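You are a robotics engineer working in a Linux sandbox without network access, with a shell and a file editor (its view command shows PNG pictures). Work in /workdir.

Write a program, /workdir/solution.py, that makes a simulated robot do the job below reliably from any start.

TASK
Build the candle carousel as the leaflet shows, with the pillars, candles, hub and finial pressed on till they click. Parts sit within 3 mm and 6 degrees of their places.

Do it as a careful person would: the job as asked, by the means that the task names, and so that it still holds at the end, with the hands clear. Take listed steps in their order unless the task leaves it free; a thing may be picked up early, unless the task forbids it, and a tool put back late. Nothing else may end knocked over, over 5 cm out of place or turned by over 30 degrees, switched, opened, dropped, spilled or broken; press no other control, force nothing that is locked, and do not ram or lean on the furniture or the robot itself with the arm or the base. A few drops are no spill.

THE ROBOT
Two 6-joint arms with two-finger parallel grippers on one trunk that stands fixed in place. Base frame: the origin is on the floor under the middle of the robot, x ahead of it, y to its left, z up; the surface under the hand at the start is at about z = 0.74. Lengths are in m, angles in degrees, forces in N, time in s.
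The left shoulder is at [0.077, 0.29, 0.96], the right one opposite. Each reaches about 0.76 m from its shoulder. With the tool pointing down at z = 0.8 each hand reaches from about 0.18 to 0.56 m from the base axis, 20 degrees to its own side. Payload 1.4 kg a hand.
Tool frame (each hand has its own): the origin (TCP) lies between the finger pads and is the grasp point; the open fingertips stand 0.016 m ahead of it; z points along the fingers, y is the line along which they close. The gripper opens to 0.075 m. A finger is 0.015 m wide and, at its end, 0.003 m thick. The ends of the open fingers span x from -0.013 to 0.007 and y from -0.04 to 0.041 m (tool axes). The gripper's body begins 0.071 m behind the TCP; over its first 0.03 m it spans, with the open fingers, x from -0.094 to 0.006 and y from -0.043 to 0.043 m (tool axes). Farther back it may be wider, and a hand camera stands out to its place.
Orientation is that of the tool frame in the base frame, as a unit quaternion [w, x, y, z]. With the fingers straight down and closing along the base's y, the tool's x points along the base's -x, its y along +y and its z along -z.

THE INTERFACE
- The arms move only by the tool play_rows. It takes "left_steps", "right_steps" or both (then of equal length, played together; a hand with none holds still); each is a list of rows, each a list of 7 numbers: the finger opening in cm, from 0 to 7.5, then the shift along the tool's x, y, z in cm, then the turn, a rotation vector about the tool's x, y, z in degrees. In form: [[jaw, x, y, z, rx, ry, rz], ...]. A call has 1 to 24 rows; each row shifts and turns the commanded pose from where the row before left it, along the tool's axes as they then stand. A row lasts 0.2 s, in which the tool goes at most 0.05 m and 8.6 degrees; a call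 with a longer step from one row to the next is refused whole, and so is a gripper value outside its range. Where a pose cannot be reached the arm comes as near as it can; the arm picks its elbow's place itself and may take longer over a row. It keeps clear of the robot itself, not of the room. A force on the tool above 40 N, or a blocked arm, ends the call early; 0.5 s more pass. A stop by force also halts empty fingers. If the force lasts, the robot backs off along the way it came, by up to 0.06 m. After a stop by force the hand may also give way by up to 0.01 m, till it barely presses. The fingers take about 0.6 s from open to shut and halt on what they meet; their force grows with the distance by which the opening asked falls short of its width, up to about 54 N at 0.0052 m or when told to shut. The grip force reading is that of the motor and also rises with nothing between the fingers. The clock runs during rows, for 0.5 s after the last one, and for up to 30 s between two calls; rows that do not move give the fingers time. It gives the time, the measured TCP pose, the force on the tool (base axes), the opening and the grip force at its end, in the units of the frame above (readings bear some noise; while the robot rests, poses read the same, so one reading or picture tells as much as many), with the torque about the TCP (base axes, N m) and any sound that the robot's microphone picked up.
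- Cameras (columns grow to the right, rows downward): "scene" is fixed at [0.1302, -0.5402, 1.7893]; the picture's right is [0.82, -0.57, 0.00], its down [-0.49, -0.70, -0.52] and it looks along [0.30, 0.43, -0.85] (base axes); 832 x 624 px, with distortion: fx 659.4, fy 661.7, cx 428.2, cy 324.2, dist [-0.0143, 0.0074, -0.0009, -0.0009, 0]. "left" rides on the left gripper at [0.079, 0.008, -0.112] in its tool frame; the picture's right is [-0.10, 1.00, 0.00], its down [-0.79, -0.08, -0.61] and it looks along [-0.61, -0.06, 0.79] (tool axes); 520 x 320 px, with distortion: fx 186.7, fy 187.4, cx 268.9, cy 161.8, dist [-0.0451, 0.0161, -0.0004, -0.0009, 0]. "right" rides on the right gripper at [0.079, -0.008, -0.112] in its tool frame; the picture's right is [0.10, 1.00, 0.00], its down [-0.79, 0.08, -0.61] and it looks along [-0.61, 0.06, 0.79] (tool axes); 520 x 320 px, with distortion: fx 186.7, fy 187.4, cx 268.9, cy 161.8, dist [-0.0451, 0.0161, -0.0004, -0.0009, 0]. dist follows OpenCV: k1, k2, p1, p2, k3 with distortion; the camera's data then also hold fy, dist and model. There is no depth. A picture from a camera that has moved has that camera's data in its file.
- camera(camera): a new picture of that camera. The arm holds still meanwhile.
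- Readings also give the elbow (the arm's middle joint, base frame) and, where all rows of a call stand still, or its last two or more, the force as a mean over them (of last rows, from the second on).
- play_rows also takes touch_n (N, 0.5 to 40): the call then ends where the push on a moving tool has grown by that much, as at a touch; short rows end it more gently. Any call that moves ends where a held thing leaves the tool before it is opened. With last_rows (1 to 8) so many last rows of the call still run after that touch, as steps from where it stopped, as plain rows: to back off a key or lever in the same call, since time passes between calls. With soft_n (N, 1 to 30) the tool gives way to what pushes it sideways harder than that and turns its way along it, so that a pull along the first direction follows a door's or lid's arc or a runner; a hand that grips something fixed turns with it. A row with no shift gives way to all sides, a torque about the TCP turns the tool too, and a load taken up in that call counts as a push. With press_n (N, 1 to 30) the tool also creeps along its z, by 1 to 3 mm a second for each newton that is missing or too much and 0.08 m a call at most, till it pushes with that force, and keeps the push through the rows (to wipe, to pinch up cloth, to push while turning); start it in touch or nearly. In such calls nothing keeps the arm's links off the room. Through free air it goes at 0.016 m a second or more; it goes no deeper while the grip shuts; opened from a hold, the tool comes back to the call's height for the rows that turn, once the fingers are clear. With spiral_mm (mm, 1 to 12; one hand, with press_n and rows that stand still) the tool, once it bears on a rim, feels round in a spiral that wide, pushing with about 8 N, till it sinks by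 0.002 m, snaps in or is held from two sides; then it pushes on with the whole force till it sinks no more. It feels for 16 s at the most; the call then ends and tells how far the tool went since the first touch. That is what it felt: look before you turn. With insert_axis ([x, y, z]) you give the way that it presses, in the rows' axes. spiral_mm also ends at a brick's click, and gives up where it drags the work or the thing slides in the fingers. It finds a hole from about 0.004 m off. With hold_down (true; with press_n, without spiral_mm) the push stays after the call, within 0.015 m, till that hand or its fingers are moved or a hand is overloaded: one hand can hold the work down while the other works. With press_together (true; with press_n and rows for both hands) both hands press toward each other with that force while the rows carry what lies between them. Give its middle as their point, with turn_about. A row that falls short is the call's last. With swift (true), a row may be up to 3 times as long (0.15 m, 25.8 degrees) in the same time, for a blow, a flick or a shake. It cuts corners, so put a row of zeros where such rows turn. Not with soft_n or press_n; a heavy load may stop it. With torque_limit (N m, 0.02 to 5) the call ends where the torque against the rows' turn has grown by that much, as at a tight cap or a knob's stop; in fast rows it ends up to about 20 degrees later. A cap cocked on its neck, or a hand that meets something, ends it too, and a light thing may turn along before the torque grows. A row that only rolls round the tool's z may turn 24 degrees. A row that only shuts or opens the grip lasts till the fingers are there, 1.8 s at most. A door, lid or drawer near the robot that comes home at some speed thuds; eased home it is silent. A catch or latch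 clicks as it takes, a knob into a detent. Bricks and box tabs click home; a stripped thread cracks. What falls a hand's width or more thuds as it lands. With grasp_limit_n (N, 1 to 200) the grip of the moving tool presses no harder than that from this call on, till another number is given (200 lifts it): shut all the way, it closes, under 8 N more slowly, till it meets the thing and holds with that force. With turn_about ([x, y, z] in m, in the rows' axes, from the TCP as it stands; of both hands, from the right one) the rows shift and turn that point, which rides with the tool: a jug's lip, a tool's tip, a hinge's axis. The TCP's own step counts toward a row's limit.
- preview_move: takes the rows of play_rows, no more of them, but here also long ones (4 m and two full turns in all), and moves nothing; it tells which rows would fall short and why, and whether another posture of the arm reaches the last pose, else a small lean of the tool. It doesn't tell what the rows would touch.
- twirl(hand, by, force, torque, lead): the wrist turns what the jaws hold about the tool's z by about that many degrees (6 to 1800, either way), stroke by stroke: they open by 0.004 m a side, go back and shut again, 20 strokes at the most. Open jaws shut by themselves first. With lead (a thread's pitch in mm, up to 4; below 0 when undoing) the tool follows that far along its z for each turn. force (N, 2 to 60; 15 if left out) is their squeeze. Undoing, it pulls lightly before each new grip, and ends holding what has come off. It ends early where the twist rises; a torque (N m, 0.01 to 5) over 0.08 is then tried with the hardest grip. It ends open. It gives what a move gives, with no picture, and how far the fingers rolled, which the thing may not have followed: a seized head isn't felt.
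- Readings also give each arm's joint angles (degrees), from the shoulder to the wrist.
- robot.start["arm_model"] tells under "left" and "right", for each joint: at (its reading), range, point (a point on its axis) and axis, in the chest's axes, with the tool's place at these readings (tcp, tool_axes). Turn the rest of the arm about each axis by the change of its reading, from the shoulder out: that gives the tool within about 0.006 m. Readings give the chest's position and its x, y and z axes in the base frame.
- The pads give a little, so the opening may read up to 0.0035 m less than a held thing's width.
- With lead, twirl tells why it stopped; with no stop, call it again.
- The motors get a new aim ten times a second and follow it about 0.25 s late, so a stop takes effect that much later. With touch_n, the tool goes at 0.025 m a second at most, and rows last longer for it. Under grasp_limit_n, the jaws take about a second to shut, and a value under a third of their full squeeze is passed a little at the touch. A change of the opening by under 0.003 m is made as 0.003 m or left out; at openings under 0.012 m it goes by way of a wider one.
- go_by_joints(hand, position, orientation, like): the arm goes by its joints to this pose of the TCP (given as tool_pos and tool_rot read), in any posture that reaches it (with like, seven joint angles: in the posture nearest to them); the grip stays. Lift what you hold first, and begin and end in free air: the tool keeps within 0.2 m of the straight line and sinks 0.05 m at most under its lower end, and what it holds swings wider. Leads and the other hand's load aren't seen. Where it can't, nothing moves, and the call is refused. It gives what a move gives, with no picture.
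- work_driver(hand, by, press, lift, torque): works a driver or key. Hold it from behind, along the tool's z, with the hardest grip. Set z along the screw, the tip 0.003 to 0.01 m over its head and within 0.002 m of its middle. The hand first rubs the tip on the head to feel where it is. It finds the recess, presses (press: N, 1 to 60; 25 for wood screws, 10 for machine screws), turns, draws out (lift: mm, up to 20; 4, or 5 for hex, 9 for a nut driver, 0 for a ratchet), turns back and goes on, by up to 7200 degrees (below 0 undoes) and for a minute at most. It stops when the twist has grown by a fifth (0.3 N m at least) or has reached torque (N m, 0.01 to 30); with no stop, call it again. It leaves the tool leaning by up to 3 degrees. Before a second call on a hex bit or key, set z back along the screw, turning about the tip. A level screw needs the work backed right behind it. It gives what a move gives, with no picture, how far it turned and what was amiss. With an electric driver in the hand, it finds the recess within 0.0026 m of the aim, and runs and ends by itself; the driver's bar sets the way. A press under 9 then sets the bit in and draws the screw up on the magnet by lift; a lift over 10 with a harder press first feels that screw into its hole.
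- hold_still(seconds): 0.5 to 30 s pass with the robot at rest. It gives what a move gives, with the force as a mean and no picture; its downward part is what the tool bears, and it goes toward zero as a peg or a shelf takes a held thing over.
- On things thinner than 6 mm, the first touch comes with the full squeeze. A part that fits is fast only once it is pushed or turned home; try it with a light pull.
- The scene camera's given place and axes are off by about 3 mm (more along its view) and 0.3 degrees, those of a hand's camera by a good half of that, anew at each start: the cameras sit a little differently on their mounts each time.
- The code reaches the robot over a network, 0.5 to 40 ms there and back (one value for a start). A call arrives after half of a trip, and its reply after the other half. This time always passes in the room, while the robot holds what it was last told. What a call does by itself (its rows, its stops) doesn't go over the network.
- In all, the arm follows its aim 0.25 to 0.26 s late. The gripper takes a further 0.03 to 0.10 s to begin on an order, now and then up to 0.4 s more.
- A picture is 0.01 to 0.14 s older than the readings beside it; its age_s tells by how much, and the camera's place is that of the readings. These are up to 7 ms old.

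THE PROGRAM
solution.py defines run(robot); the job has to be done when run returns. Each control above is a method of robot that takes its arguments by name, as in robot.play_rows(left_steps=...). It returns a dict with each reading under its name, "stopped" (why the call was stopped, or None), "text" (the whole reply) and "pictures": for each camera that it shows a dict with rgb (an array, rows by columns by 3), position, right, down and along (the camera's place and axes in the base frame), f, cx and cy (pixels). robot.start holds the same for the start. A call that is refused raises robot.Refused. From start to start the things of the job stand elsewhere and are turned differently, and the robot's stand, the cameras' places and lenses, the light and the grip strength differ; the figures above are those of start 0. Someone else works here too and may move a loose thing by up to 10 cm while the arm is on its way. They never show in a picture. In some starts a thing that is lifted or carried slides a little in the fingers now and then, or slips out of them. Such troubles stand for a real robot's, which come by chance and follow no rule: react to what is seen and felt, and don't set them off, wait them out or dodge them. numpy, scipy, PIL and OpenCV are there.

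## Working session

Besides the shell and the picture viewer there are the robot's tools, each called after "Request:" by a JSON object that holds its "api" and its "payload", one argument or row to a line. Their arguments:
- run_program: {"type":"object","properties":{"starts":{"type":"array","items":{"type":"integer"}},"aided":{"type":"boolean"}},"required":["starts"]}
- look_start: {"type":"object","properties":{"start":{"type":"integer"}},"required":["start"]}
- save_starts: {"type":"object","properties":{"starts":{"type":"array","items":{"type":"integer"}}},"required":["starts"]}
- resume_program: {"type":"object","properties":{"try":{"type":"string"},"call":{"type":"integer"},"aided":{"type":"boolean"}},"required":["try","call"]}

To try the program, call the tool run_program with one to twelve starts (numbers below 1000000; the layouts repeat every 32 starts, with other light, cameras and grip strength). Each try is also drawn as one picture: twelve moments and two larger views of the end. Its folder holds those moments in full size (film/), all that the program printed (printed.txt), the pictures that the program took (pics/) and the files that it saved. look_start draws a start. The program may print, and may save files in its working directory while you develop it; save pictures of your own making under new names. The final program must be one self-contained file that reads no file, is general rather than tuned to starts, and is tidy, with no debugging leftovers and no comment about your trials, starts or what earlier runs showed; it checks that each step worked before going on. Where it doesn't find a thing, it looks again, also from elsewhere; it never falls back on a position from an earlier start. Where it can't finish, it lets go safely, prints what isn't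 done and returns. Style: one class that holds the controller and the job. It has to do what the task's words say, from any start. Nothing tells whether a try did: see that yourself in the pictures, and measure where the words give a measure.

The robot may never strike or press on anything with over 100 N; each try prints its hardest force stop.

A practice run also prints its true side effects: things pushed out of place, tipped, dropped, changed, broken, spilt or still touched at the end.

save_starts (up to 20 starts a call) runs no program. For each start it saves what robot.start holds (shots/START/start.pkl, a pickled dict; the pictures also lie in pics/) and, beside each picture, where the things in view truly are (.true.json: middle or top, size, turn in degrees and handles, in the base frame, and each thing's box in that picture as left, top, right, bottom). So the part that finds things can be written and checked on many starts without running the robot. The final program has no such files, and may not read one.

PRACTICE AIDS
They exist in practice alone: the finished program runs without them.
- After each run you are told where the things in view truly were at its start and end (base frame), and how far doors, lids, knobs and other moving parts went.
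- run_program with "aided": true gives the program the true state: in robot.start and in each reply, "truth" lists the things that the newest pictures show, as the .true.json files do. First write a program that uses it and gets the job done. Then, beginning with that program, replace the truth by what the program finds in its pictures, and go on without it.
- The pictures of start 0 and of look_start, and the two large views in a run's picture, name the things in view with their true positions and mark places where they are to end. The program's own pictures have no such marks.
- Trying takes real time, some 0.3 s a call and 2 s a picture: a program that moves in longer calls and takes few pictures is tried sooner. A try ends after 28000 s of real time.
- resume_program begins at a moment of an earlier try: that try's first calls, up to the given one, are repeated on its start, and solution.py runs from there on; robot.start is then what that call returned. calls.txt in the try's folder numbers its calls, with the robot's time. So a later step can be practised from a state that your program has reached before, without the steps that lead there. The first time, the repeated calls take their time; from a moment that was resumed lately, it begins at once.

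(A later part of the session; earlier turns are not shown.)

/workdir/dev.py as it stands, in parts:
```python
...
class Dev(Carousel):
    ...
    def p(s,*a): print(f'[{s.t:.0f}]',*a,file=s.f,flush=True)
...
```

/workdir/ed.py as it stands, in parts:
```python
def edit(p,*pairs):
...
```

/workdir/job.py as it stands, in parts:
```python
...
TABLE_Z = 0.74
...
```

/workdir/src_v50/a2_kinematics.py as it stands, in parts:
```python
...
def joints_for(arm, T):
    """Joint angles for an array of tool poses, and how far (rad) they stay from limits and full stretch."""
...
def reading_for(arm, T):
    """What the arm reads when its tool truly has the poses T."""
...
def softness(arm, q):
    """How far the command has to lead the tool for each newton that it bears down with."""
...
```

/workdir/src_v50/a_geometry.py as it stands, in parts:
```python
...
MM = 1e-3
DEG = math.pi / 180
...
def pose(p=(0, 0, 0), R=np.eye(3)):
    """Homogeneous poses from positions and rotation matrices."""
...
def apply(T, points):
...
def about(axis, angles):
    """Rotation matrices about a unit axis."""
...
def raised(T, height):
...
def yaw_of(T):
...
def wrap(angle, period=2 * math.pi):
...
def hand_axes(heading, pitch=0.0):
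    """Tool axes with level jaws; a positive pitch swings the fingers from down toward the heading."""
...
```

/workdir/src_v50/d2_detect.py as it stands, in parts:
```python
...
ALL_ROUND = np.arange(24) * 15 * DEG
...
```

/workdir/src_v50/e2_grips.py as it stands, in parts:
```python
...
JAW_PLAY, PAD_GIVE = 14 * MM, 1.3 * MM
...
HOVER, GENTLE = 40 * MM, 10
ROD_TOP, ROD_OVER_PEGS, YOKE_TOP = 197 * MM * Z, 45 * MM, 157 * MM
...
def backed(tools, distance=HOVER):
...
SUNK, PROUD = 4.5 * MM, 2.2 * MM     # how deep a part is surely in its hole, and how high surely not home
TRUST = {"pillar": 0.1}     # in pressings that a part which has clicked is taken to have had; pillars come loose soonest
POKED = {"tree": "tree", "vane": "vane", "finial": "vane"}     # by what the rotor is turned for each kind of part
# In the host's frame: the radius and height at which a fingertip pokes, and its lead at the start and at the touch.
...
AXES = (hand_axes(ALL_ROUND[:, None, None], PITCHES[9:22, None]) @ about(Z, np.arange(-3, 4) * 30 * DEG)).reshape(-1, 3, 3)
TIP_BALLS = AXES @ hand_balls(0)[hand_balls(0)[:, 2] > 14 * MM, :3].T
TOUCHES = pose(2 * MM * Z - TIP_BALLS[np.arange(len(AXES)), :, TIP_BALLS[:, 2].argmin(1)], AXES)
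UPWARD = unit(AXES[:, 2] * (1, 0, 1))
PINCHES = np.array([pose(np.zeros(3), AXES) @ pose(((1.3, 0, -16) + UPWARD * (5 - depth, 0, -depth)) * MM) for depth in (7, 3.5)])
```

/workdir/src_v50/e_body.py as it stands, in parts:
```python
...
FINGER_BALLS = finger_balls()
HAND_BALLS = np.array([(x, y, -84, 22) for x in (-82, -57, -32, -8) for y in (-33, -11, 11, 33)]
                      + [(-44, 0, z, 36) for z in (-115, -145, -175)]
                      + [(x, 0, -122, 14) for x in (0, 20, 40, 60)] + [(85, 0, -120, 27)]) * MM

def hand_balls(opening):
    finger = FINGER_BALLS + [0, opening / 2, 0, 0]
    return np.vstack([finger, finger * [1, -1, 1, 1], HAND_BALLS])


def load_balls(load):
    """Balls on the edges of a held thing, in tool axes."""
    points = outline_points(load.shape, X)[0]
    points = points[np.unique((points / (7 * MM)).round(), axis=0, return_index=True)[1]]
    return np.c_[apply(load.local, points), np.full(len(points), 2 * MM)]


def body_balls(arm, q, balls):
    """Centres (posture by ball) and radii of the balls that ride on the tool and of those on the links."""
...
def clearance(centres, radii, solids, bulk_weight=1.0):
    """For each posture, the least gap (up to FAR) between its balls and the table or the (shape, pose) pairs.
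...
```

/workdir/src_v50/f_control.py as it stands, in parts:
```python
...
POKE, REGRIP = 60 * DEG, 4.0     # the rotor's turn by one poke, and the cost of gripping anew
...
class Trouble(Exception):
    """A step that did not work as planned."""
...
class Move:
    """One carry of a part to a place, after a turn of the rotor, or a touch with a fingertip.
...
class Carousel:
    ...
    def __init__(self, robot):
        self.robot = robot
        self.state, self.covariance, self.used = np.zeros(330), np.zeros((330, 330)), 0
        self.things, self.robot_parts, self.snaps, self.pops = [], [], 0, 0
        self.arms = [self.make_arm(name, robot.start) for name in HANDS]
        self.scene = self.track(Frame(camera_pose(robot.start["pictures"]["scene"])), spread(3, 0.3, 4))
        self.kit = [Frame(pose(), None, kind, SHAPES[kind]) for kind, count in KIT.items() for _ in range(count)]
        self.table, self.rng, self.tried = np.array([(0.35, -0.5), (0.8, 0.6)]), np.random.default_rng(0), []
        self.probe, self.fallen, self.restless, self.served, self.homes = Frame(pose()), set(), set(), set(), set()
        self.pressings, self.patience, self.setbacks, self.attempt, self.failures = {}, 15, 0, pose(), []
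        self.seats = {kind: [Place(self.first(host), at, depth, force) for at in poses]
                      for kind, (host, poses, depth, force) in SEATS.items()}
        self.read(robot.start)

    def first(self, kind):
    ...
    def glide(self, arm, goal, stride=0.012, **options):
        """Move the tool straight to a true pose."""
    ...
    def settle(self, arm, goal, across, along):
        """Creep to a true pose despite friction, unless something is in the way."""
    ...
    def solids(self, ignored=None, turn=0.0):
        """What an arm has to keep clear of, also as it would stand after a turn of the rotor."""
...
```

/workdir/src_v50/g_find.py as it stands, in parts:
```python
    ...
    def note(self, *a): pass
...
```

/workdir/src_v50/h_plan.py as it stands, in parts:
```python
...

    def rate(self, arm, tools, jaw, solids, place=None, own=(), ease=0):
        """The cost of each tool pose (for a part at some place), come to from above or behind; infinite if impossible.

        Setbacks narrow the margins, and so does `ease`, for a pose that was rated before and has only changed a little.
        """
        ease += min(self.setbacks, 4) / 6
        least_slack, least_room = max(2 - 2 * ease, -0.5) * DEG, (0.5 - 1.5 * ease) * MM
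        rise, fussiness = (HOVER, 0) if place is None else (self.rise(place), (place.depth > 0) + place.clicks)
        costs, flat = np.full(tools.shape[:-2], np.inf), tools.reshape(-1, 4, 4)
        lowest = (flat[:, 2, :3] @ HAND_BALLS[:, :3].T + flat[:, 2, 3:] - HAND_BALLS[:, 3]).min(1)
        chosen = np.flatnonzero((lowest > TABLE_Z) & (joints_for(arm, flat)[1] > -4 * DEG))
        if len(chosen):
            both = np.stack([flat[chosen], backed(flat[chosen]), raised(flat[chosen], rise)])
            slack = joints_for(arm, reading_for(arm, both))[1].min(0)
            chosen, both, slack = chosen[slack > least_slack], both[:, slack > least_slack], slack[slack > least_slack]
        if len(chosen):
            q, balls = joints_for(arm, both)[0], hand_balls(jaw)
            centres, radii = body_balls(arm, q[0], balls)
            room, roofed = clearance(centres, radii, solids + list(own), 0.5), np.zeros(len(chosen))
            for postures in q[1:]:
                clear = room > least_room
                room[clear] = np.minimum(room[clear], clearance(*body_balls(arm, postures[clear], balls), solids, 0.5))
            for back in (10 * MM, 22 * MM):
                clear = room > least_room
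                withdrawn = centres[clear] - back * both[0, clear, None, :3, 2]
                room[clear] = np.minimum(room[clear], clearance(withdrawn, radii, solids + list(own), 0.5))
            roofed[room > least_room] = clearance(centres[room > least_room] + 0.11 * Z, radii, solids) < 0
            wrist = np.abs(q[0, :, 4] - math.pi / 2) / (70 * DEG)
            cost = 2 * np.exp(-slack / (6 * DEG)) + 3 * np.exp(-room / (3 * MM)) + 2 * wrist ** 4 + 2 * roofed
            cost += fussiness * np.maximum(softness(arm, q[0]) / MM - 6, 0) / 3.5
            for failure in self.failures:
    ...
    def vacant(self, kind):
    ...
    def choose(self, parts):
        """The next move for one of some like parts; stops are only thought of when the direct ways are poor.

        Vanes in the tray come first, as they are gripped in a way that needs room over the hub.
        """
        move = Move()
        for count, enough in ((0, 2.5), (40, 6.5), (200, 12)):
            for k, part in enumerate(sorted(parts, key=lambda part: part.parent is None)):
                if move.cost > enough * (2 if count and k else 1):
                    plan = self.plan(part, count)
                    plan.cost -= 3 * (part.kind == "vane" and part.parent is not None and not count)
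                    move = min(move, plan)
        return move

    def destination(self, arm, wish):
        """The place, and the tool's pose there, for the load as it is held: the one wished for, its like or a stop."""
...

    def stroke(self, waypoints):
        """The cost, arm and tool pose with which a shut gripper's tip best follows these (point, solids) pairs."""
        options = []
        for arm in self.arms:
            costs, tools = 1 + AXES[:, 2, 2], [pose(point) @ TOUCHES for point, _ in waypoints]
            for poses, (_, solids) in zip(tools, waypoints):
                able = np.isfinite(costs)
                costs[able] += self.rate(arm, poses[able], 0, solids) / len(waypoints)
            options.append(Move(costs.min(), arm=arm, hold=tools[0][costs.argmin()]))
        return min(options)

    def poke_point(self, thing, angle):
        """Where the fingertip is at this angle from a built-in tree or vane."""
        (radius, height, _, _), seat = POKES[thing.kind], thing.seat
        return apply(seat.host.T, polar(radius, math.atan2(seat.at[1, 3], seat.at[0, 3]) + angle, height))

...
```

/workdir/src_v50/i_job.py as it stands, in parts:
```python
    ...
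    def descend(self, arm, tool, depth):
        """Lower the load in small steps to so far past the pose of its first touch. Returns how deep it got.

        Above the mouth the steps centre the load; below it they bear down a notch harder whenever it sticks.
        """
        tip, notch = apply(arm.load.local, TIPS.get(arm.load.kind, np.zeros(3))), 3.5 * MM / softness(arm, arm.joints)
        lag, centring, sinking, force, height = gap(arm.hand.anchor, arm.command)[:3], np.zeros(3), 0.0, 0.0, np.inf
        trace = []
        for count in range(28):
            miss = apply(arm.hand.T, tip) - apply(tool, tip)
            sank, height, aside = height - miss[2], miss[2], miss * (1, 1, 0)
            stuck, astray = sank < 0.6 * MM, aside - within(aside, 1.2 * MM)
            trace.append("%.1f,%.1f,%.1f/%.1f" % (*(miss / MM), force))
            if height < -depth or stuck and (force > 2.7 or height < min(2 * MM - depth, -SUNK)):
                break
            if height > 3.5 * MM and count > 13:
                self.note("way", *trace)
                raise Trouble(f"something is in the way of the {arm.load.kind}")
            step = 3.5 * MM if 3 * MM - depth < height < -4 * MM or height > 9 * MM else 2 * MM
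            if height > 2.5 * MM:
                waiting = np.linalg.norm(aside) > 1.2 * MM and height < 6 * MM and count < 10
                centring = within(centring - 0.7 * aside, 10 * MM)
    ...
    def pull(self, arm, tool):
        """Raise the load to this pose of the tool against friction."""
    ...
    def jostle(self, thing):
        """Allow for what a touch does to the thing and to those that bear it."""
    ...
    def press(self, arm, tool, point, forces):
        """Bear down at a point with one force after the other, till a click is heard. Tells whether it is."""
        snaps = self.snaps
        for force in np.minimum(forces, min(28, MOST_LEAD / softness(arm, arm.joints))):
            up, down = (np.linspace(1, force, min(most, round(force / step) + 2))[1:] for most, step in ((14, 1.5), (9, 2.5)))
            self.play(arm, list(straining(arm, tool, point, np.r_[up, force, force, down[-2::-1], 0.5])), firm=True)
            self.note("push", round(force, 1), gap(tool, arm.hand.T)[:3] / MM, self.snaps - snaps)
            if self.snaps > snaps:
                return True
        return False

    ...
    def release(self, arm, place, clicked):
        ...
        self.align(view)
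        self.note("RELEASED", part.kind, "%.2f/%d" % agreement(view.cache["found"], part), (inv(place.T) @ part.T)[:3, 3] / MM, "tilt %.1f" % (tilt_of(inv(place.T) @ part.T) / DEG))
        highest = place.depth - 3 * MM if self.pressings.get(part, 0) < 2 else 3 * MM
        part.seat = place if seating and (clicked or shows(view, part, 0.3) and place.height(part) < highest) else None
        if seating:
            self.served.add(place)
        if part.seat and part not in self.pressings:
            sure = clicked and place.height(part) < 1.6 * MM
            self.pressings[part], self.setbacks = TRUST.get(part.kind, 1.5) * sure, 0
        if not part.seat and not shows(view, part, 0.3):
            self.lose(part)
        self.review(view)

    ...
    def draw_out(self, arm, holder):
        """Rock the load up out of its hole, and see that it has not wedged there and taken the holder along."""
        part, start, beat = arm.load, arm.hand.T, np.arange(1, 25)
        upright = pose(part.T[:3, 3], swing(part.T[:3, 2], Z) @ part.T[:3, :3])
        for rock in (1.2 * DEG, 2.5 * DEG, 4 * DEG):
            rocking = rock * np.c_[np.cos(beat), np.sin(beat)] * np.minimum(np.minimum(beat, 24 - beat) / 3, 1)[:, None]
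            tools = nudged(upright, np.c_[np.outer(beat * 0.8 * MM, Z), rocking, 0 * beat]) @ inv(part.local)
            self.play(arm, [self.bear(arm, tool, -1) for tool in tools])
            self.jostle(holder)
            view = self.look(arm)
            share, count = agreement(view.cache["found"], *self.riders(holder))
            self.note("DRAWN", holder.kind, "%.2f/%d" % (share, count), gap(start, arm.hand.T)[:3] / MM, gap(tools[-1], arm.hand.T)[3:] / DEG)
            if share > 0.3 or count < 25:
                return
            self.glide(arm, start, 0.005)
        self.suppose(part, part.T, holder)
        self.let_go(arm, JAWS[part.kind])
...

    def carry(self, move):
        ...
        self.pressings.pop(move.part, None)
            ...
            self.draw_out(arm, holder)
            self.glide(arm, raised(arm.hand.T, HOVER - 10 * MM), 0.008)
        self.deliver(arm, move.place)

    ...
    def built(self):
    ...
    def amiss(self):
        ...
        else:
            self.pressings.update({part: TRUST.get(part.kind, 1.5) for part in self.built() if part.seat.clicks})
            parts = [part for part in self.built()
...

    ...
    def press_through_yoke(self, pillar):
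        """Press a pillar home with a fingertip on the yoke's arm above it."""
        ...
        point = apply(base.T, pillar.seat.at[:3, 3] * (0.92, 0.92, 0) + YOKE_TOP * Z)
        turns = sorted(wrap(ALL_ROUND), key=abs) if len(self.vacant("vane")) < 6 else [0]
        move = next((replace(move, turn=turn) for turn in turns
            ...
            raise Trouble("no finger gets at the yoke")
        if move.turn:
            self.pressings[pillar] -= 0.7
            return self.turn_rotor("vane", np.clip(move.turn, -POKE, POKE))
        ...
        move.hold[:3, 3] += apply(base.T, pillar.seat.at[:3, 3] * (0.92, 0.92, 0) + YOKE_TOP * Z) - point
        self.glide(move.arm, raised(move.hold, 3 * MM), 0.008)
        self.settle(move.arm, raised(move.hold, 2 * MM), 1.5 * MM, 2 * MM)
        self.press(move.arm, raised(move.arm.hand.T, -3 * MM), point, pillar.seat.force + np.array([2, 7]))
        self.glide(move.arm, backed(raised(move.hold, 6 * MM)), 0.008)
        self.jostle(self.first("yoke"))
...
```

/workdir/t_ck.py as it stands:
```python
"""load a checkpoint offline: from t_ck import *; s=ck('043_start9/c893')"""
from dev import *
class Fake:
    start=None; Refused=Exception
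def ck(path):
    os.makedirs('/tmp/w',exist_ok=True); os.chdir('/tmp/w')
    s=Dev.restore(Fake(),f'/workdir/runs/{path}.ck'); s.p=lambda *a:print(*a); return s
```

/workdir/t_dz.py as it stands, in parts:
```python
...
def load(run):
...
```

```bash
cd /workdir; head -5 runs/050_start26/calls.txt | cut -c1-300; python3 - <<'E'
import pickle
for f in ('play.pkl','probe.pkl','probe2.pkl'):
    d=pickle.load(open(f,'rb')); print(f,type(d),len(d)); x=d[0] if isinstance(d,list) else d
    print(str(x)[:600])
E
cat explib.py | head -50
```

```text
1 0.1 s camera
2 13.6 s play_rows
3 16.7 s play_rows
4 16.7 s camera
5 21.9 s play_rows
play.pkl <class 'list'> 244
('right', array([ 0.        ,  0.46434917,  1.35666621,  0.72057727,  1.57079633,
       -0.        ]), array([0.00285155, 0.45439911, 1.36375228, 0.72231477, 1.56917993,
       0.0054468 ]), array([0.00349066, 0.45553093, 1.36310215, 0.72256631, 1.57079633,
       0.00523599]), array([[-0.82533561,  0.        ,  0.56464247,  0.55      ],
       [ 0.        ,  1.        ,  0.        , -0.3       ],
       [-0.56464247,  0.        , -0.82533561,  0.97      ],
       [ 0.        ,  0.        ,  0.        ,  1.        ]]), array([[-8.24703945e-01,  7.26257095e-04,  5.65564210e-01,
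         5.4790
probe.pkl <class 'list'> 1800
(array([[ 0.00594185, -0.99996412,  0.00603805,  0.31379166],
       [-0.70138121, -0.00847134, -0.71273602, -0.16230206],
       [ 0.71276159,  0.        , -0.70140638,  0.85285797],
       [ 0.        ,  0.        ,  0.        ,  1.        ]]), array([ 0.84967659,  0.83941814,  1.55513507,  1.39533294,  2.06587614,
       -0.56016876]), np.float64(0.14055680453151953), 'right hand would fall short: row 1 (row 1: joint 4 at its end (1 is at the shoulder); short by 0.102 m and 65.0 degrees; another posture of the arm reaches the last pose)')
probe2.pkl <class 'tuple'> 3
([(array([[-0.46207798, -0.2706844 ,  0.84451992,  0.42557156],
       [-0.12992775,  0.96266814,  0.23746332,  0.28530862],
       [-0.87727004,  0.        , -0.47999716,  0.9934389 ],
       [ 0.        ,  0.        ,  0.        ,  1.        ]]), array([ 0.19492829, -0.29904671,  2.35585762,  0.06419322,  1.97854809,
        0.23860444]), np.float64(0.04), 'every row is in reach'), (array([[-0.30697856,  0.95161435,  0.01393855,  0.21918357],
       [ 0.95063491,  0.30729484, -0.04316416,  0.49054314],
       [-0.04535887,  0.        , -0.99897076,  0.93326759],
       [ 0.        ,  0.     
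import sys,os,time,pickle
import numpy as np
from kin import *
np.set_printoptions(precision=4,suppress=True,linewidth=150)
class X:
    def __init__(s,robot):
        s.robot=robot; s.r=robot.start; s.log=[]; s.f=open('log.txt','w')
        s.cmd={h:(np.array(robot.start[h+'_tool_pos']),q2R(robot.start[h+'_tool_rot'])) for h in('left','right')}
        s.jaw={'left':7.5,'right':7.5}
    def p(s,*a): print(*a,file=s.f,flush=True)
    def rows(s,h,p,R,jaw,step=0.04,n=None):
        p0,R0=s.cmd[h]; p=np.array(p,float); w=logR(R0.T@R)
        n=n or int(max(1,np.ceil(np.linalg.norm(p-p0)/step),np.ceil(np.degrees(np.linalg.norm(w))/7)))
        return [[float(x) for x in [jaw,*((R0@rv(w*i/n)).T@(p-p0)/n*100),*np.degrees(w/n)]] for i in range(n)]
    def move(s,h,p,R=None,jaw=None,step=0.04,n=None,**kw):
        if jaw is not None: s.jaw[h]=jaw
        if R is None: R=s.cmd[h][1]
        p=np.array(p,float)
        rows=s.rows(h,p,R,s.jaw[h],step,n)
        for i in range(0,len(rows),24):
            r=s.robot.play_rows(**{h+'_steps':rows[i:i+24]},**kw)
        s.cmd[h]=(p,R); s.r=r
        s.p(h,'t',r['t'],'cmd',p,'err',(np.array(r[h+'_tool_pos'])-p)*1000,np.degrees(logR(q2R(r[h+'_tool_rot'])@R.T)).round(1),r[h+'_ft_force'],r[h+'_opening'],r['stopped'],extra(r))
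        return r
    def grip(s,h,jaw,**kw):
        return s.move(h,s.cmd[h][0],None,jaw,**kw)
    def pic(s,c):
        r=s.robot.camera(camera=c); s.log.append(dict(cam=c,pic=r['pictures'][c],truth=r.get('truth'),r={k:v for k,v in s.r.items() if k not in('pictures','truth')}))
        s.truth=r.get('truth')
        return r
    def save(s): pickle.dump(s.log,open('log.pkl','wb'))
def extra(r):
    std=('t:','left_','right_','chest','left joints','right joints')
    return [l for l in r['text'].split('\n') if not l.startswith(std)]
```

```bash
cd /workdir; cat > t_dn.py <<'E'
import glob,sys,collections
rows=collections.defaultdict(list)
for f in sorted(glob.glob('runs/0%s_start*/log.txt'%sys.argv[1])):
    kind=None;pop=0;dest=''
    for l in open(f):
        w=l.split()
        if len(w)<3: continue
        if w[1]=='MOVE': kind=w[2]; pop=0; nth=0
        if w[1] in('LOOK',): pop=0
        if 'heard' in l: pop+=l.count('pop')
        if w[1]=='down':
            tr=[(*map(float,t.split('/')[0].split(',')),float(t.split('/')[1])) for t in w[3:]]
            if not tr: continue
            k=next((i for i,t in enumerate(tr) if t[2]<-3),None)
            if k is None: rows[kind].append(('miss',pop,0,0)); continue
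            lat=max((t[0]**2+t[1]**2)**.5 for t in tr[k:])
            rows[kind].append((min(int(tr[k][3]/.5),5),pop,lat,max(t[3] for t in tr)))
for kind,r in rows.items():
    print(kind,len(r))
    for b in [0,1,2,3,4,5,'miss']:
        x=[a for a in r if a[0]==b]
        if x: print('   entry force',b if b=='miss' else b*.5,'n',len(x),'pops',sum(a[1]>0 for a in x),'lateral mean %.1f max %.1f'%(sum(a[2] for a in x)/len(x),max(a[2] for a in x)))
E
python3 t_dn.py '[45][90]'
```

```text
yoke 46
   entry force 0.0 n 38 pops 10 lateral mean 1.1 max 2.2
   entry force 0.5 n 5 pops 3 lateral mean 1.4 max 1.9
   entry force 1.0 n 1 pops 1 lateral mean 1.4 max 1.4
   entry force miss n 2 pops 1 lateral mean 0.0 max 0.0
hub 22
   entry force 0.0 n 18 pops 1 lateral mean 1.1 max 2.2
   entry force 0.5 n 3 pops 2 lateral mean 2.0 max 2.3
   entry force 1.0 n 1 pops 0 lateral mean 3.0 max 3.0
vane 166
   entry force 0.0 n 92 pops 2 lateral mean 1.4 max 19.2
   entry force 0.5 n 11 pops 0 lateral mean 1.7 max 3.0
   entry force 1.0 n 12 pops 1 lateral mean 2.0 max 3.0
   entry force 1.5 n 5 pops 1 lateral mean 2.8 max 5.6
   entry force 2.0 n 4 pops 1 lateral mean 3.4 max 7.9
   entry force 2.5 n 5 pops 1 lateral mean 3.8 max 5.4
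   entry force miss n 37 pops 2 lateral mean 0.0 max 0.0
turntable 24
   entry force 0.0 n 10 pops 0 lateral mean 1.3 max 2.1
   entry force 0.5 n 3 pops 0 lateral mean 1.3 max 1.6
   entry force 1.0 n 2 pops 0 lateral mean 1.6 max 1.7
   entry force 1.5 n 5 pops 0 lateral mean 1.6 max 2.2
   entry force 2.0 n 1 pops 0 lateral mean 2.3 max 2.3
   entry force 2.5 n 1 pops 0 lateral mean 1.9 max 1.9
   entry force miss n 2 pops 0 lateral mean 0.0 max 0.0
tree 70
   entry force 0.0 n 27 pops 0 lateral mean 1.2 max 2.7
   entry force 0.5 n 14 pops 0 lateral mean 1.3 max 2.4
   entry force 1.0 n 15 pops 0 lateral mean 1.7 max 3.9
   entry force 1.5 n 7 pops 0 lateral mean 1.5 max 1.9
   entry force 2.0 n 2 pops 0 lateral mean 1.8 max 2.4
   entry force 2.5 n 1 pops 0 lateral mean 1.7 max 1.7
   entry force miss n 4 pops 0 lateral mean 0.0 max 0.0
pillar 71
   entry force 0.0 n 23 pops 0 lateral mean 1.0 max 1.9
   entry force 0.5 n 14 pops 0 lateral mean 1.3 max 2.1
   entry force 1.0 n 6 pops 0 lateral mean 0.8 max 1.4
   entry force 1.5 n 9 pops 0 lateral mean 1.1 max 1.7
   entry force 2.0 n 5 pops 0 lateral mean 1.0 max 1.6
   entry force 2.5 n 6 pops 0 lateral mean 0.7 max 1.4
   entry force miss n 8 pops 0 lateral mean 0.0 max 0.0
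candle 115
   entry force 0.0 n 13 pops 0 lateral mean 1.1 max 1.8
   entry force 0.5 n 14 pops 0 lateral mean 1.3 max 1.9
   entry force 1.0 n 5 pops 0 lateral mean 0.9 max 1.1
   entry force 1.5 n 12 pops 0 lateral mean 1.6 max 2.8
   entry force 2.0 n 9 pops 0 lateral mean 1.1 max 2.0
   entry force 2.5 n 11 pops 0 lateral mean 1.9 max 3.5
   entry force miss n 51 pops 0 lateral mean 0.0 max 0.0
finial 23
   entry force 0.0 n 7 pops 0 lateral mean 1.1 max 1.6
   entry force 0.5 n 8 pops 0 lateral mean 1.4 max 2.2
   entry force 2.5 n 1 pops 0 lateral mean 2.3 max 2.3
   entry force miss n 7 pops 0 lateral mean 0.0 max 0.0
```

```bash
cd /workdir; export OMP_NUM_THREADS=1; cat > t_b.py <<'E'
from t_ck import *
s=ck(sys.argv[1]); s.failures=[]; s.setbacks=0
base=s.first('base'); pillar=max((p for p in s.built() if p.kind=='pillar'),key=lambda p:p.T[0,3]); print(base.T[:3,3]/MM,pillar.T[:3,3]/MM,[t.kind for t in s.built()].count('vane'))
H=np.arange(24)*15*DEG; P=np.arange(-40,121,10)*DEG; Rr=np.arange(-12,12)*15*DEG
AX=(hand_axes(H[:,None,None],P[:,None])@about(Z,Rr)).reshape(-1,3,3); idx=np.array([(h,p,r) for h in H for p in P for r in Rr])/DEG
TB=AX@hand_balls(0)[hand_balls(0)[:,2]>14*MM,:3].T
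TO=pose(2*MM*Z-TB[np.arange(len(AX)),:,TB[:,2].argmin(1)],AX)
for share in (1.1,0.92,0.7,0.5):
  point=apply(base.T,pillar.seat.at[:3,3]*(share,share,0)+YOKE_TOP*Z)
  for turn in (0,15,30,45):
    for arm in s.arms:
        c=s.rate(arm,pose(point+2*MM*Z)@TO,0,s.solids(turn=turn*DEG)); k=np.argsort(c)[:3]; k=k[np.isfinite(c[k])]
        if len(k): print(share,turn,arm.name,np.isfinite(c).sum(),[(round(c[j],1),*idx[j].round().astype(int).tolist(),round(softness(arm,joints_for(arm,pose(point)@TO[j])[0])/MM,1)) for j in k],flush=True)
E
time python3 t_b.py 050_start19/c1016 | sed 's/np.float64//g'
```

```text
[547.5  -4.9 740.3] [620.1 -13.8 746.4] 6
real	0m10.825s
user	0m10.437s
sys	0m0.237s
```

```bash
cd /workdir; export OMP_NUM_THREADS=1; cat > t_b.py <<'E'
from t_ck import *
s=ck(sys.argv[1]); s.failures=[]; s.setbacks=0
base=s.first('base'); pillar=max((p for p in s.built() if p.kind=='pillar'),key=lambda p:p.T[0,3]); print(base.T[:3,3]/MM,pillar.T[:3,3]/MM,[t.kind for t in s.built()].count('vane'))
H=np.arange(36)*10*DEG; P=np.arange(-40,121,7.5)*DEG; Rr=np.arange(-12,12)*15*DEG
AX=(hand_axes(H[:,None,None],P[:,None])@about(Z,Rr)).reshape(-1,3,3); idx=np.array([(h,p,r) for h in H for p in P for r in Rr])/DEG
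TB=AX@hand_balls(0)[hand_balls(0)[:,2]>14*MM,:3].T
TO=pose(2*MM*Z-TB[np.arange(len(AX)),:,TB[:,2].argmin(1)],AX)
for share in (1.1,0.92,0.7,0.5):
  point=apply(base.T,pillar.seat.at[:3,3]*(share,share,0)+YOKE_TOP*Z)
  for turn in (0,15,30,45):
    for arm in s.arms:
        T=pose(point+3*MM*Z)@TO; q,sl=joints_for(arm,reading_for(arm,T)); k=np.flatnonzero(sl>1*DEG)
        if not len(k): print(share,turn,arm.name,'no reach'); continue
        solids=s.solids(turn=turn*DEG)
        room=clearance(*body_balls(arm,q[k],hand_balls(0)),solids,1)
        o=np.argsort(-room)[:3]
        print(share,turn,arm.name,len(k),(room>1*MM).sum(),[(round(room[j]/MM,1),*idx[k[j]].round().astype(int).tolist(),round(sl[k[j]]/DEG),round(softness(arm,q[k[j]])/MM,1)) for j in o],flush=True)
E
time python3 t_b.py 050_start19/c1016 | sed 's/np.float64//g'
```

```text
[547.5  -4.9 740.3] [620.1 -13.8 746.4] 6
1.1 0 left 1453 0 [((-4.5), 310, 95, -105, 10, (10.7)), ((-5.6), 300, 95, -105, 8, (9.4)), ((-5.9), 280, 80, -135, 5, (8.1))]
1.1 0 right 1566 0 [((-0.5), 70, 102, 90, 6, (7.9)), ((-4.2), 80, 95, 90, 6, (7.2)), ((-4.8), 70, 102, 75, 11, (8.0))]
1.1 15 left 1453 1 [((8.6), 280, 88, -105, 10, (7.5)), ((-0.6), 280, 102, -45, 6, (8.3)), ((-1.2), 280, 95, -60, 9, (7.9))]
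1.1 15 right 1566 1 [((5.3), 60, 95, 105, 6, (8.7)), ((0.6), 70, 102, 90, 6, (7.9)), ((0.2), 90, 95, -105, 5, (9.0))]
1.1 30 left 1453 2 [((5.5), 290, 88, -105, 16, (8.5)), ((1.0), 280, 88, -105, 10, (7.5)), ((-2.4), 290, 95, -105, 5, (8.4))]
1.1 30 right 1566 9 [((7.9), 90, 95, -105, 5, (9.0)), ((7.6), 70, 95, 105, 3, (7.7)), ((7.4), 80, 95, 90, 6, (7.2))]
1.1 45 left 1453 0 [((-1.3), 300, 95, -105, 8, (9.4)), ((-2.4), 300, 88, -105, 15, (9.7)), ((-2.4), 290, 95, -105, 5, (8.4))]
1.1 45 right 1566 7 [((7.4), 80, 95, 90, 6, (7.2)), ((6.6), 80, 102, 60, 2, (7.8)), ((6.1), 80, 95, 75, 8, (7.3))]
0.92 0 left 1558 0 [((0.1), 300, 95, -105, 8, (9.2)), ((-3.7), 270, 88, -120, 1, (6.7)), ((-4.3), 290, 95, -105, 5, (8.1))]
0.92 0 right 1662 0 [((-0.9), 90, 80, 150, 5, (7.5)), ((-1.3), 70, 102, 90, 6, (7.7)), ((-2.2), 50, 102, 90, 1, (9.5))]
0.92 15 left 1558 0 [((-0.1), 280, 88, -105, 15, (7.3)), ((-0.8), 280, 88, -120, 3, (7.3)), ((-1.2), 280, 88, -90, 12, (7.4))]
0.92 15 right 1662 8 [((7.1), 60, 95, 105, 6, (8.5)), ((5.1), 70, 95, 105, 3, (7.5)), ((2.8), 90, 95, -105, 2, (8.8))]
0.92 30 left 1558 1 [((4.6), 280, 88, -105, 15, (7.3)), ((0.9), 290, 95, -105, 5, (8.1)), ((0.9), 290, 88, -105, 16, (8.2))]
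0.92 30 right 1662 12 [((7.6), 70, 95, 105, 3, (7.5)), ((7.4), 80, 95, 90, 12, (7.0)), ((6.9), 80, 88, 90, 15, (6.9))]
0.92 45 left 1558 1 [((1.6), 300, 95, -105, 8, (9.2)), ((0.9), 290, 95, -105, 5, (8.1)), ((-3.1), 300, 88, -105, 15, (9.4))]
0.92 45 right 1662 5 [((6.5), 80, 102, 75, 5, (7.5)), ((5.4), 80, 95, 90, 12, (7.0)), ((4.2), 90, 88, 105, 4, (6.3))]
0.7 0 left 1694 0 [((0.5), 290, 102, -90, 7, (7.9)), ((-0.3), 300, 102, -90, 4, (8.8)), ((-1.0), 290, 95, -105, 5, (7.8))]
0.7 0 right 1799 1 [((2.5), 50, 95, 90, 9, (9.6)), ((-0.8), 90, 80, 150, 7, (7.2)), ((-2.6), 60, 102, 75, 1, (8.4))]
0.7 15 left 1694 1 [((1.7), 270, 88, -120, 8, (6.4)), ((0.9), 280, 102, -90, 1, (7.4)), ((0.7), 270, 88, -105, 9, (6.4))]
0.7 15 right 1799 7 [((7.6), 60, 95, 90, 13, (8.4)), ((7.5), 60, 95, 105, 6, (8.3)), ((7.5), 60, 102, 75, 1, (8.4))]
0.7 30 left 1694 6 [((7.6), 280, 88, -105, 18, (7.0)), ((6.3), 280, 95, -105, 1, (7.0)), ((4.0), 280, 102, -90, 1, (7.4))]
0.7 30 right 1799 10 [((7.3), 80, 95, 90, 13, (6.7)), ((6.2), 80, 102, 60, 3, (7.2)), ((6.2), 70, 102, 75, 3, (7.5))]
0.7 45 left 1694 4 [((5.3), 280, 95, -105, 1, (7.0)), ((4.3), 290, 95, -105, 5, (7.8)), ((4.0), 280, 102, -90, 1, (7.4))]
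0.7 45 right 1799 2 [((3.9), 80, 102, 75, 5, (7.2)), ((3.3), 90, 88, 120, 7, (6.0)), ((0.8), 70, 102, 90, 3, (7.4))]
0.5 0 left 1823 0 [((-2.0), 280, 102, -90, 1, (7.1)), ((-2.4), 290, 102, -90, 4, (7.6)), ((-3.5), 280, 95, -105, 1, (6.7))]
0.5 0 right 1913 0 [((-1.4), 70, 95, 105, 3, (7.1)), ((-2.9), 60, 95, 90, 11, (8.2)), ((-4.1), 90, 80, 150, 6, (7.0))]
0.5 15 left 1823 0 [((-3.7), 270, 88, -120, 8, (6.1)), ((-4.1), 280, 102, -90, 1, (7.1)), ((-4.6), 290, 102, -90, 4, (7.6))]
0.5 15 right 1913 3 [((6.2), 70, 95, 105, 3, (7.1)), ((3.3), 70, 95, 90, 15, (7.2)), ((1.6), 70, 88, 105, 15, (7.2))]
0.5 30 left 1823 3 [((4.0), 270, 88, -105, 13, (6.1)), ((3.6), 290, 102, -90, 4, (7.6)), ((2.4), 280, 88, -120, 3, (6.8))]
0.5 30 right 1913 3 [((5.8), 80, 95, 90, 13, (6.5)), ((2.9), 80, 88, 120, 2, (6.4)), ((1.7), 90, 88, 105, 11, (5.8))]
0.5 45 left 1823 4 [((6.2), 280, 95, -105, 1, (6.7)), ((4.7), 290, 102, -90, 4, (7.6)), ((3.8), 280, 102, -90, 1, (7.1))]
0.5 45 right 1913 0 [((0.4), 90, 88, 120, 7, (5.8)), ((-4.5), 90, 95, 75, 9, (6.4)), ((-5.6), 90, 88, 105, 11, (5.8))]
real	0m32.542s
user	0m30.373s
sys	0m1.683s
```

```bash
cd /workdir; export OMP_NUM_THREADS=1; cat > t_a.py <<'E'
from t_ck import *
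s=ck('050_start19/c1016'); base=s.first('base')
for t in s.things: print(t.kind,(inv(base.T)@t.T)[:3,3]/MM,round(yaw_of(inv(base.T)@t.T)/DEG),t.seat is not None)
print(s.setbacks,s.patience,{(k.kind):v for k,v in s.pressings.items()})
E
python3 t_a.py; tail -32 runs/050_start19/log.txt | cut -c1-200
```

```text
base [0. 0. 0.] 0 False
yoke [  0.1   0.1 146.9] 0 True
candle [ -0.4 -98.5  18.8] -5 True
tree [-32.6 -11.2  28.5] 130 True
turntable [-0.3  0.3  4. ] -130 True
block [-278.5 -349.1   -2.4] -59 False
tree [ 25.2 -21.1  28.9] -155 True
hub [ -1.7   0.5 189.9] 99 True
tree [ 5.6 33.9 28.6] 135 True
pillar [ 63.2 -36.6   6.6] 50 True
pillar [-63.2 -36.3   6.1] 15 True
pillar [-0.3 73.4  6.5] -40 True
candle [84.3 49.2 19.2] -35 True
candle [-85.4  48.5  18.7] -5 True
leaflet [201.2 -27.5   4.9] -34 False
finial [ -1.8   0.6 219.7] 54 True
vane [ -4.8  19.2 220. ] 99 True
vane [ 12.6  12.3 220. ] 40 True
vane [ 15.2  -6.1 220. ] -20 True
vane [  1.1 -17.8 219.8] -80 True
vane [-16.2 -11.5 219.5] -141 True
tray [ 26.9 307.3  -0.4] -23 False
rack [-213.3 -155.7   -2.3] -21 False
vane [-19.7   7.6 219.9] 159 True
0 1 {'turntable': 0.0, 'tree': 0.0, 'pillar': 0.1, 'candle': 1.5, 'yoke': 0.0, 'hub': 1.5, 'vane': 0.0, 'finial': np.float64(1.5)}
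[1499]    load 0.75/40
[1504] LOOK 236 right moved [ 0.6 -1.   0.6 -0.   0.  -0.1] 0.35s fini 0.74/40
[1504]    load 0.74/40
[1504] LOOK 237 scene moved [ 0.  0.  0. -0.  0. -0.] 0.42s yoke 0.32/58
[1506] LOOK 238 right moved [ 0.1 -0.2 -0.4 -0.1 -0.  -0. ] 0.31s fini 0.72/40
[1506]    load 0.72/40
[1515]    down 12 -0.5,0.4,3.1/0.0 -0.8,0.4,2.1/0.0 -0.5,0.3,2.1/0.0 -1.3,0.3,-0.9/0.4 -1.5,-1.1,-2.9/0.2 -1.1,-0.7,-4.7/0.1 0.1,1.0,-6.4/0.1 0.1,1.0,-6.2/0.0 0.2,-0.5,-10.2/0.4
[1515]    home [ 0.2 -0.4  1.3] [ 0.1  0.1 -0.2] soft 8.4
[1519]    push 14.0 [-0.2 -0.1  0.9] 0
[1524]  play r 23 {'firm': True} at [534.1  -2.  980.4] w 17.5 heard: snap
[1524]    push 18.0 [-0.4 -0.5 -0.5] 1
[1525]  play r 1 {'firm': True} at [534.5  -1.1 980. ] w 31.5 heard: pop, pop
[1526]  play r 4  at [499.4   8.2 988.7] w 31.5 heard: pop
[1526] LOOK 239 right moved [ 0.2 -0.  -0.7 -0.1  0.  -0. ] 0.27s vane 0.22/17
[1526]    RELEASED finial 0.80/24 [-0.   0.   0.6] tilt 0.0

[1526] CHECKPOINT c1016 call 1016 real 1802 robot 1008
[1526]    STEP None
[1526] LOOK 240 scene moved [-0. -0. -0.  0. -0.  0.] 0.58s yoke 0.44/65 hub 0.22/27 fini 0.19/25
[1526]    REPRESS pillar [620.1 -13.9 746.3] 20 15 3 0.0
[1526]    TROUBLE no finger gets at the yoke

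[1526] CHECKPOINT c1017 call 1017 real 1808 robot 1009
[1526]    STEP None
[1526] LOOK 241 scene moved [ 0. -0.  0.  0.  0.  0.] 0.52s yoke 0.46/65 hub 0.26/26 fini 0.17/25
[1542] LOOK 242 left moved [ 1.3  1.3  0.6 -0.  -0.2  0.2] 1.10s 
[1552] LOOK 243 right moved [ 0.3 -0.3 -0.   0.  -0.1 -0.1] 0.60s pill 0.47/33
[1552]    INSPECT yok -0.5 can -0.3 tre 0.7 tur -0.1 tre 0.4 hub -0.8 tre 0.5 pil -0.1 pil -0.4 pil -0.3 can 0.1 can -0.5 fin 0.7 van 0.9 van 0.5 van 0.8 van 0.7 van 0.5 van 0.5

[1552] CHECKPOINT c1024 call 1024 real 1822 robot 1020
[1552]    STEP None
[1552] LOOK 244 scene moved [-0.  0. -0. -0. -0. -0.] 0.59s yoke 0.48/118 hub 0.35/36 cand 0.36/18 fini 0.21/25
```

```bash
cd /workdir; export OMP_NUM_THREADS=1; cat > t_b.py <<'E'
from t_ck import *
s=ck(sys.argv[1]); s.failures=[]; s.setbacks=0
base=s.first('base'); pillar=max((p for p in s.built() if p.kind=='pillar'),key=lambda p:p.T[0,3]); print(base.T[:3,3]/MM,pillar.T[:3,3]/MM,[t.kind for t in s.built()].count('vane'))
H=np.arange(72)*5*DEG; P=np.arange(60,111,5)*DEG; Rr=np.arange(-12,12)*15*DEG
AX=(hand_axes(H[:,None,None],P[:,None])@about(Z,Rr)).reshape(-1,3,3); idx=np.array([(h,p,r) for h in H for p in P for r in Rr])/DEG
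TB=AX@hand_balls(0)[hand_balls(0)[:,2]>14*MM,:3].T
TO=pose(2*MM*Z-TB[np.arange(len(AX)),:,TB[:,2].argmin(1)],AX)
for share in (1.05,0.92,0.7):
  point=apply(base.T,pillar.seat.at[:3,3]*(share,share,0)+YOKE_TOP*Z)
  for turn in (0,15,30,45):
    for arm in s.arms:
        T=pose(point+3*MM*Z)@TO; sl=np.minimum(joints_for(arm,reading_for(arm,T))[1],joints_for(arm,reading_for(arm,backed(T)))[1]); k=np.flatnonzero(sl>1*DEG)
        if not len(k): print(share,turn,arm.name,'no reach'); continue
        solids=s.solids(turn=turn*DEG); q=joints_for(arm,T)[0]
        room=np.min([clearance(*body_balls(arm,joints_for(arm,backed(T[k],b))[0],hand_balls(0)),solids,1) for b in (0,.02,.04)],0)
        o=np.argsort(-room)[:3]
        print(share,turn,arm.name,len(k),(room>0*MM).sum(),[(round(room[j]/MM,1),*idx[k[j]].round().astype(int).tolist(),round(sl[k[j]]/DEG),round(softness(arm,q[k[j]])/MM,1)) for j in o],flush=True)
E
time python3 t_b.py 050_start19/c1016 | sed 's/np.float64//g'
```

```text
[547.5  -4.9 740.3] [620.1 -13.8 746.4] 6
1.05 0 left 2971 0 [((-0.3), 300, 90, -105, 13, (9.3)), ((-1.0), 305, 90, -105, 13, (10.0)), ((-1.6), 285, 95, -105, 2, (7.7))]
1.05 0 right 2946 1 [((0.8), 85, 90, 90, 3, (6.6)), ((-0.4), 85, 90, 105, 7, (6.5)), ((-0.4), 80, 95, 75, 10, (7.0))]
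1.05 15 left 2971 4 [((0.6), 280, 85, -105, 11, (7.4)), ((0.6), 275, 85, -105, 4, (7.1)), ((0.2), 280, 90, -90, 8, (7.3))]
1.05 15 right 2946 3 [((0.4), 55, 85, 105, 16, (9.5)), ((0.4), 60, 85, 105, 17, (8.8)), ((0.0), 85, 90, -90, 13, (9.3))]
1.05 30 left 2971 7 [((1.6), 280, 85, -90, 8, (7.5)), ((0.6), 290, 85, -105, 20, (8.3)), ((0.6), 285, 85, -105, 16, (7.8))]
1.05 30 right 2946 33 [((2.7), 75, 80, 90, 15, (7.6)), ((2.6), 85, 85, 60, 6, (6.9)), ((2.4), 85, 85, 75, 4, (6.9))]
1.05 45 left 2971 3 [((0.6), 295, 85, -105, 19, (8.8)), ((0.2), 300, 85, -105, 18, (9.4)), ((0.0), 305, 85, -90, 28, (10.0))]
1.05 45 right 2946 19 [((2.2), 90, 90, 45, 4, (6.5)), ((2.0), 85, 85, 90, 2, (6.9)), ((2.0), 85, 90, 60, 8, (6.7))]
0.92 0 left 2979 0 [((-0.3), 295, 90, -105, 13, (8.5)), ((-0.3), 300, 90, -105, 13, (9.1)), ((-1.6), 285, 95, -105, 2, (7.5))]
0.92 0 right 2940 0 [((-0.4), 50, 90, 105, 11, (9.9)), ((-0.6), 85, 95, 75, 5, (6.7)), ((-1.2), 85, 80, 135, 12, (7.3))]
0.92 15 left 2979 2 [((0.8), 275, 85, -90, 4, (7.0)), ((0.3), 275, 90, -90, 5, (6.8)), ((-0.0), 275, 85, -105, 8, (6.9))]
0.92 15 right 2940 6 [((0.9), 60, 85, 90, 29, (8.7)), ((0.6), 55, 85, 90, 29, (9.3)), ((0.5), 60, 85, 105, 16, (8.7))]
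0.92 30 left 2979 10 [((1.6), 285, 85, -90, 17, (7.7)), ((1.6), 280, 85, -90, 12, (7.3)), ((1.2), 275, 85, -90, 4, (7.0))]
0.92 30 right 2940 21 [((2.8), 80, 80, 90, 12, (7.3)), ((2.0), 85, 85, 75, 9, (6.7)), ((2.0), 80, 85, 75, 15, (7.0))]
0.92 45 left 2979 4 [((0.6), 295, 85, -105, 19, (8.6)), ((0.6), 290, 85, -105, 20, (8.1)), ((0.3), 300, 85, -90, 28, (9.2))]
0.92 45 right 2940 8 [((1.4), 85, 85, 90, 8, (6.7)), ((1.3), 90, 90, 60, 4, (6.3)), ((0.7), 85, 90, 75, 9, (6.5))]
0.7 0 left 2975 0 [((-0.2), 290, 90, -105, 13, (7.7)), ((-0.9), 295, 95, -90, 12, (8.2)), ((-0.9), 300, 95, -90, 10, (8.8))]
0.7 0 right 2924 0 [((-0.4), 60, 90, 105, 11, (8.4)), ((-1.1), 50, 95, 90, 2, (9.6)), ((-1.1), 85, 95, 90, 2, (6.4))]
0.7 15 left 2975 0 [((-0.9), 270, 80, -120, 3, (7.2)), ((-1.0), 270, 90, -90, 5, (6.3)), ((-1.5), 285, 95, -105, 2, (7.2))]
0.7 15 right 2924 9 [((0.8), 60, 90, 75, 19, (8.5)), ((0.8), 65, 90, 75, 23, (7.9)), ((0.2), 70, 90, 90, 25, (7.3))]
0.7 30 left 2975 5 [((1.8), 275, 85, -90, 12, (6.7)), ((1.0), 275, 90, -75, 13, (6.5)), ((0.4), 270, 90, -90, 5, (6.3))]
0.7 30 right 2924 21 [((1.6), 90, 85, 90, 5, (6.5)), ((1.6), 85, 85, 90, 12, (6.5)), ((1.5), 80, 85, 90, 17, (6.7))]
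0.7 45 left 2975 4 [((0.4), 285, 90, -90, 21, (7.2)), ((0.4), 290, 90, -90, 25, (7.7)), ((0.4), 295, 90, -90, 24, (8.2))]
0.7 45 right 2924 5 [((1.4), 95, 90, 60, 1, (5.8)), ((0.8), 90, 90, 75, 6, (6.0)), ((0.2), 90, 90, 90, 6, (5.9))]
real	1m46.168s
user	1m37.148s
sys	0m6.567s
```

```bash
cd /workdir; export OMP_NUM_THREADS=1; cat > /tmp/e.py <<'E'
import sys; sys.path.insert(0,'/workdir')
from ed import edit
edit('h_plan.py',
('''    def rate(self, arm, tools, jaw, solids, place=None, own=(), ease=0):''','''    def rate(self, arm, tools, jaw, solids, place=None, own=(), ease=0, rise=HOVER):'''),
('''(HOVER, 0) if place is None''','''(rise, 0) if place is None'''),
('''            for back in (10 * MM, 22 * MM):''','''            for gap_left in (jaw - JAW_PLAY / 2, jaw - JAW_PLAY) if jaw >= JAW_PLAY else ():
                clear, fingers = room > least_room, finger_pair(gap_left)
                room[clear] = np.minimum(room[clear], clearance(apply(both[0, clear, None], fingers[:, :3]), fingers[:, 3], solids))
            for back in (10 * MM, 22 * MM):'''),
(('    def stroke(','    def poke_point('),'''    def stroke(self, waypoints, rise=HOVER):
        """The cost, arm and tool pose with which a shut gripper's tip best follows these (point, solids) pairs."""
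        options = []
        for arm in self.arms:
            costs, tools = 1 + TOUCHES[:, 2, 2], [pose(point) @ TOUCHES for point, _ in waypoints]
            for poses, (_, solids) in zip(tools, waypoints):
                able = np.isfinite(costs)
                costs[able] += self.rate(arm, poses[able], 0, solids, rise=rise) / len(waypoints)
            options.append(Move(costs.min(), arm=arm, hold=tools[0][costs.argmin()]))
        return min(options)

'''))
edit('e_body.py',
(('def hand_balls(','def load_balls('),'''def finger_pair(opening):
    finger = FINGER_BALLS + [0, opening / 2, 0, 0]
    return np.vstack([finger, finger * [1, -1, 1, 1]])


def hand_balls(opening):
    return np.vstack([finger_pair(opening), HAND_BALLS])


'''))
edit('e2_grips.py',
(('TIP_BALLS =','UPWARD ='),'''FLAT_AXES = (hand_axes(np.arange(72)[:, None, None] * 5 * DEG, np.array([[80], [85], [90]]) * DEG)
             @ about(Z, np.array([-105, -90, -75, 75, 90, 105]) * DEG)).reshape(-1, 3, 3)
TIP_BALLS = finger_pair(0)[finger_pair(0)[:, 2] > 14 * MM, :3]
TOUCHES = np.array([pose(2 * MM * Z - min(TIP_BALLS @ R.T, key=lambda centre: centre[2]), R) for R in (*AXES, *FLAT_AXES)])
'''),
('''TRUST = {"pillar": 0.1}     # in pressings that a part which has clicked is taken to have had; pillars come loose soonest
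''','''# In pressings that a part which has clicked is taken to have had; pillars come loose soonest.
TRUST = {"pillar": 0.1, "candle": 4.5, "hub": 3.5, "finial": 3.5}
'''))
edit('f_control.py',('{}, 15, 0, pose(), []','{}, 40, 0, pose(), []'))
edit('i_job.py',
('''        trace = []
''','''        most, trace = 1.3 if tool[2, 3] > TABLE_Z + YOKE_TOP + 30 * MM else 2.7, []
'''),
('stuck and (force > 2.7 or','stuck and (force > most or'),
('''down[-2::-1], 0.5])''','''down[-2::-1], 0.5 if force < 6 else -0.7])'''),
('''            self.jostle(holder)
            view''','''            self.pull(arm, raised(tools[-1], 12 * MM))
            self.jostle(holder)
            view'''),
('share > 0.3 or count < 25','share > 0.4 or count < 25'),
('''            self.glide(arm, raised(arm.hand.T, HOVER - 10 * MM), 0.008)
''','''            self.glide(arm, raised(arm.hand.T, HOVER / 2), 0.008)
'''),
('TRUST.get(part.kind, 1.5) * sure','TRUST[part.kind] if sure else 0'),
('self.pressings[part], self.setbacks = TRUST[part.kind] if sure else 0, 0','self.pressings[part], self.setbacks = TRUST[part.kind] if sure and place.clicks else 0, 0'),
('TRUST.get(part.kind, 1.5) for','TRUST[part.kind] for'),
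(('''        turns = sorted(wrap(ALL_ROUND)''','''        if move.turn:
            self.pressings'''),'''        move = Move()
        for turn in sorted(wrap(ALL_ROUND), key=abs) if len(self.vacant("vane")) < 6 else [0]:
            pokes = 1.5 * math.ceil(abs(turn) / POKE - 0.01)
            if move.cost > pokes + 2.5:
                option = self.stroke([(point + 4 * MM * Z, self.solids(turn=turn))], 3 * MM)
                move = min(move, replace(option, cost=option.cost + pokes, turn=turn))
        self.note("THROUGH", "%.1f" % move.cost, round(move.turn / DEG), move.arm and (move.arm.name, move.hold[:3, 2].round(2), move.hold[:3, 1].round(2)))
        if move.cost == np.inf:
            raise Trouble("no finger gets at the yoke")
'''),
('''        self.glide(move.arm, raised(move.hold, 3 * MM), 0.008)
        self.settle(move.arm, raised(move.hold, 2 * MM), 1.5 * MM, 2 * MM)
''','''        self.glide(move.arm, raised(move.hold, 1 * MM), 0.008)
        self.settle(move.arm, move.hold, 1.5 * MM, 2 * MM)
'''),
('backed(raised(move.hold, 6 * MM))','backed(raised(move.hold, 4 * MM))'))
E
python3 /tmp/e.py; grep -n "def apply" -A6 src/a_geometry.py; python3 build.py; cat > t_a.py <<'E'
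from t_ck import *
for c in ('050_start19/c1016','050_start30/c821'):
  s=ck(c); base=s.first('base'); s.setbacks=0
  class Stop(Exception): pass
  def stop(*a): raise Stop
  s.turn_rotor=s.engage=stop
  for p in s.built():
    if p.kind=='pillar':
        t=time.time()
        try: s.press_through_yoke(p)
        except (Stop,Trouble) as e: print(p.T[:3,3]/MM,repr(e),time.time()-t)
E
python3 t_a.py
```

```text
55:def apply(T, points):
56-    return np.asarray(points) @ T[:3, :3].T + T[:3, 3]
57-
58-
59-def about(axis, angles):
60-    """Rotation matrices about a unit axis."""
61-    k, angles = skew(axis), np.asarray(angles)[..., None, None]
   THROUGH 5.1 -45 ('right', array([ 0.5,  0.9, -0.1]), array([0. , 0.1, 1. ]))
[620.1 -13.8 746.4] Stop() 4.752959489822388
   THROUGH 1.7 0 ('right', array([ 1. ,  0.2, -0.2]), array([0.1, 0.3, 0.9]))
[503.6 -63.  746.8] Stop() 0.6104538440704346
   THROUGH 1.9 0 ('left', array([ 0.6, -0.8, -0.2]), array([-0.1,  0.1, -1. ]))
[518.5  62.5 746.8] Stop() 0.6426918506622314
   THROUGH 1.3 0 ('right', array([ 0.8,  0.5, -0.3]), array([0.3, 0.2, 0.9]))
[512.3 -57.2 747.5] Stop() 0.6330547332763672
   THROUGH 5.0 -45 ('right', array([ 0.3,  1. , -0.1]), array([0. , 0.1, 1. ]))
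[620.4   9.2 747. ] Stop() 5.043076992034912
   THROUGH 1.7 0 ('left', array([ 0.6, -0.8, -0.2]), array([-0.1,  0.1, -1. ]))
[508.8  69.3 747.3] Stop() 0.5988748073577881
```

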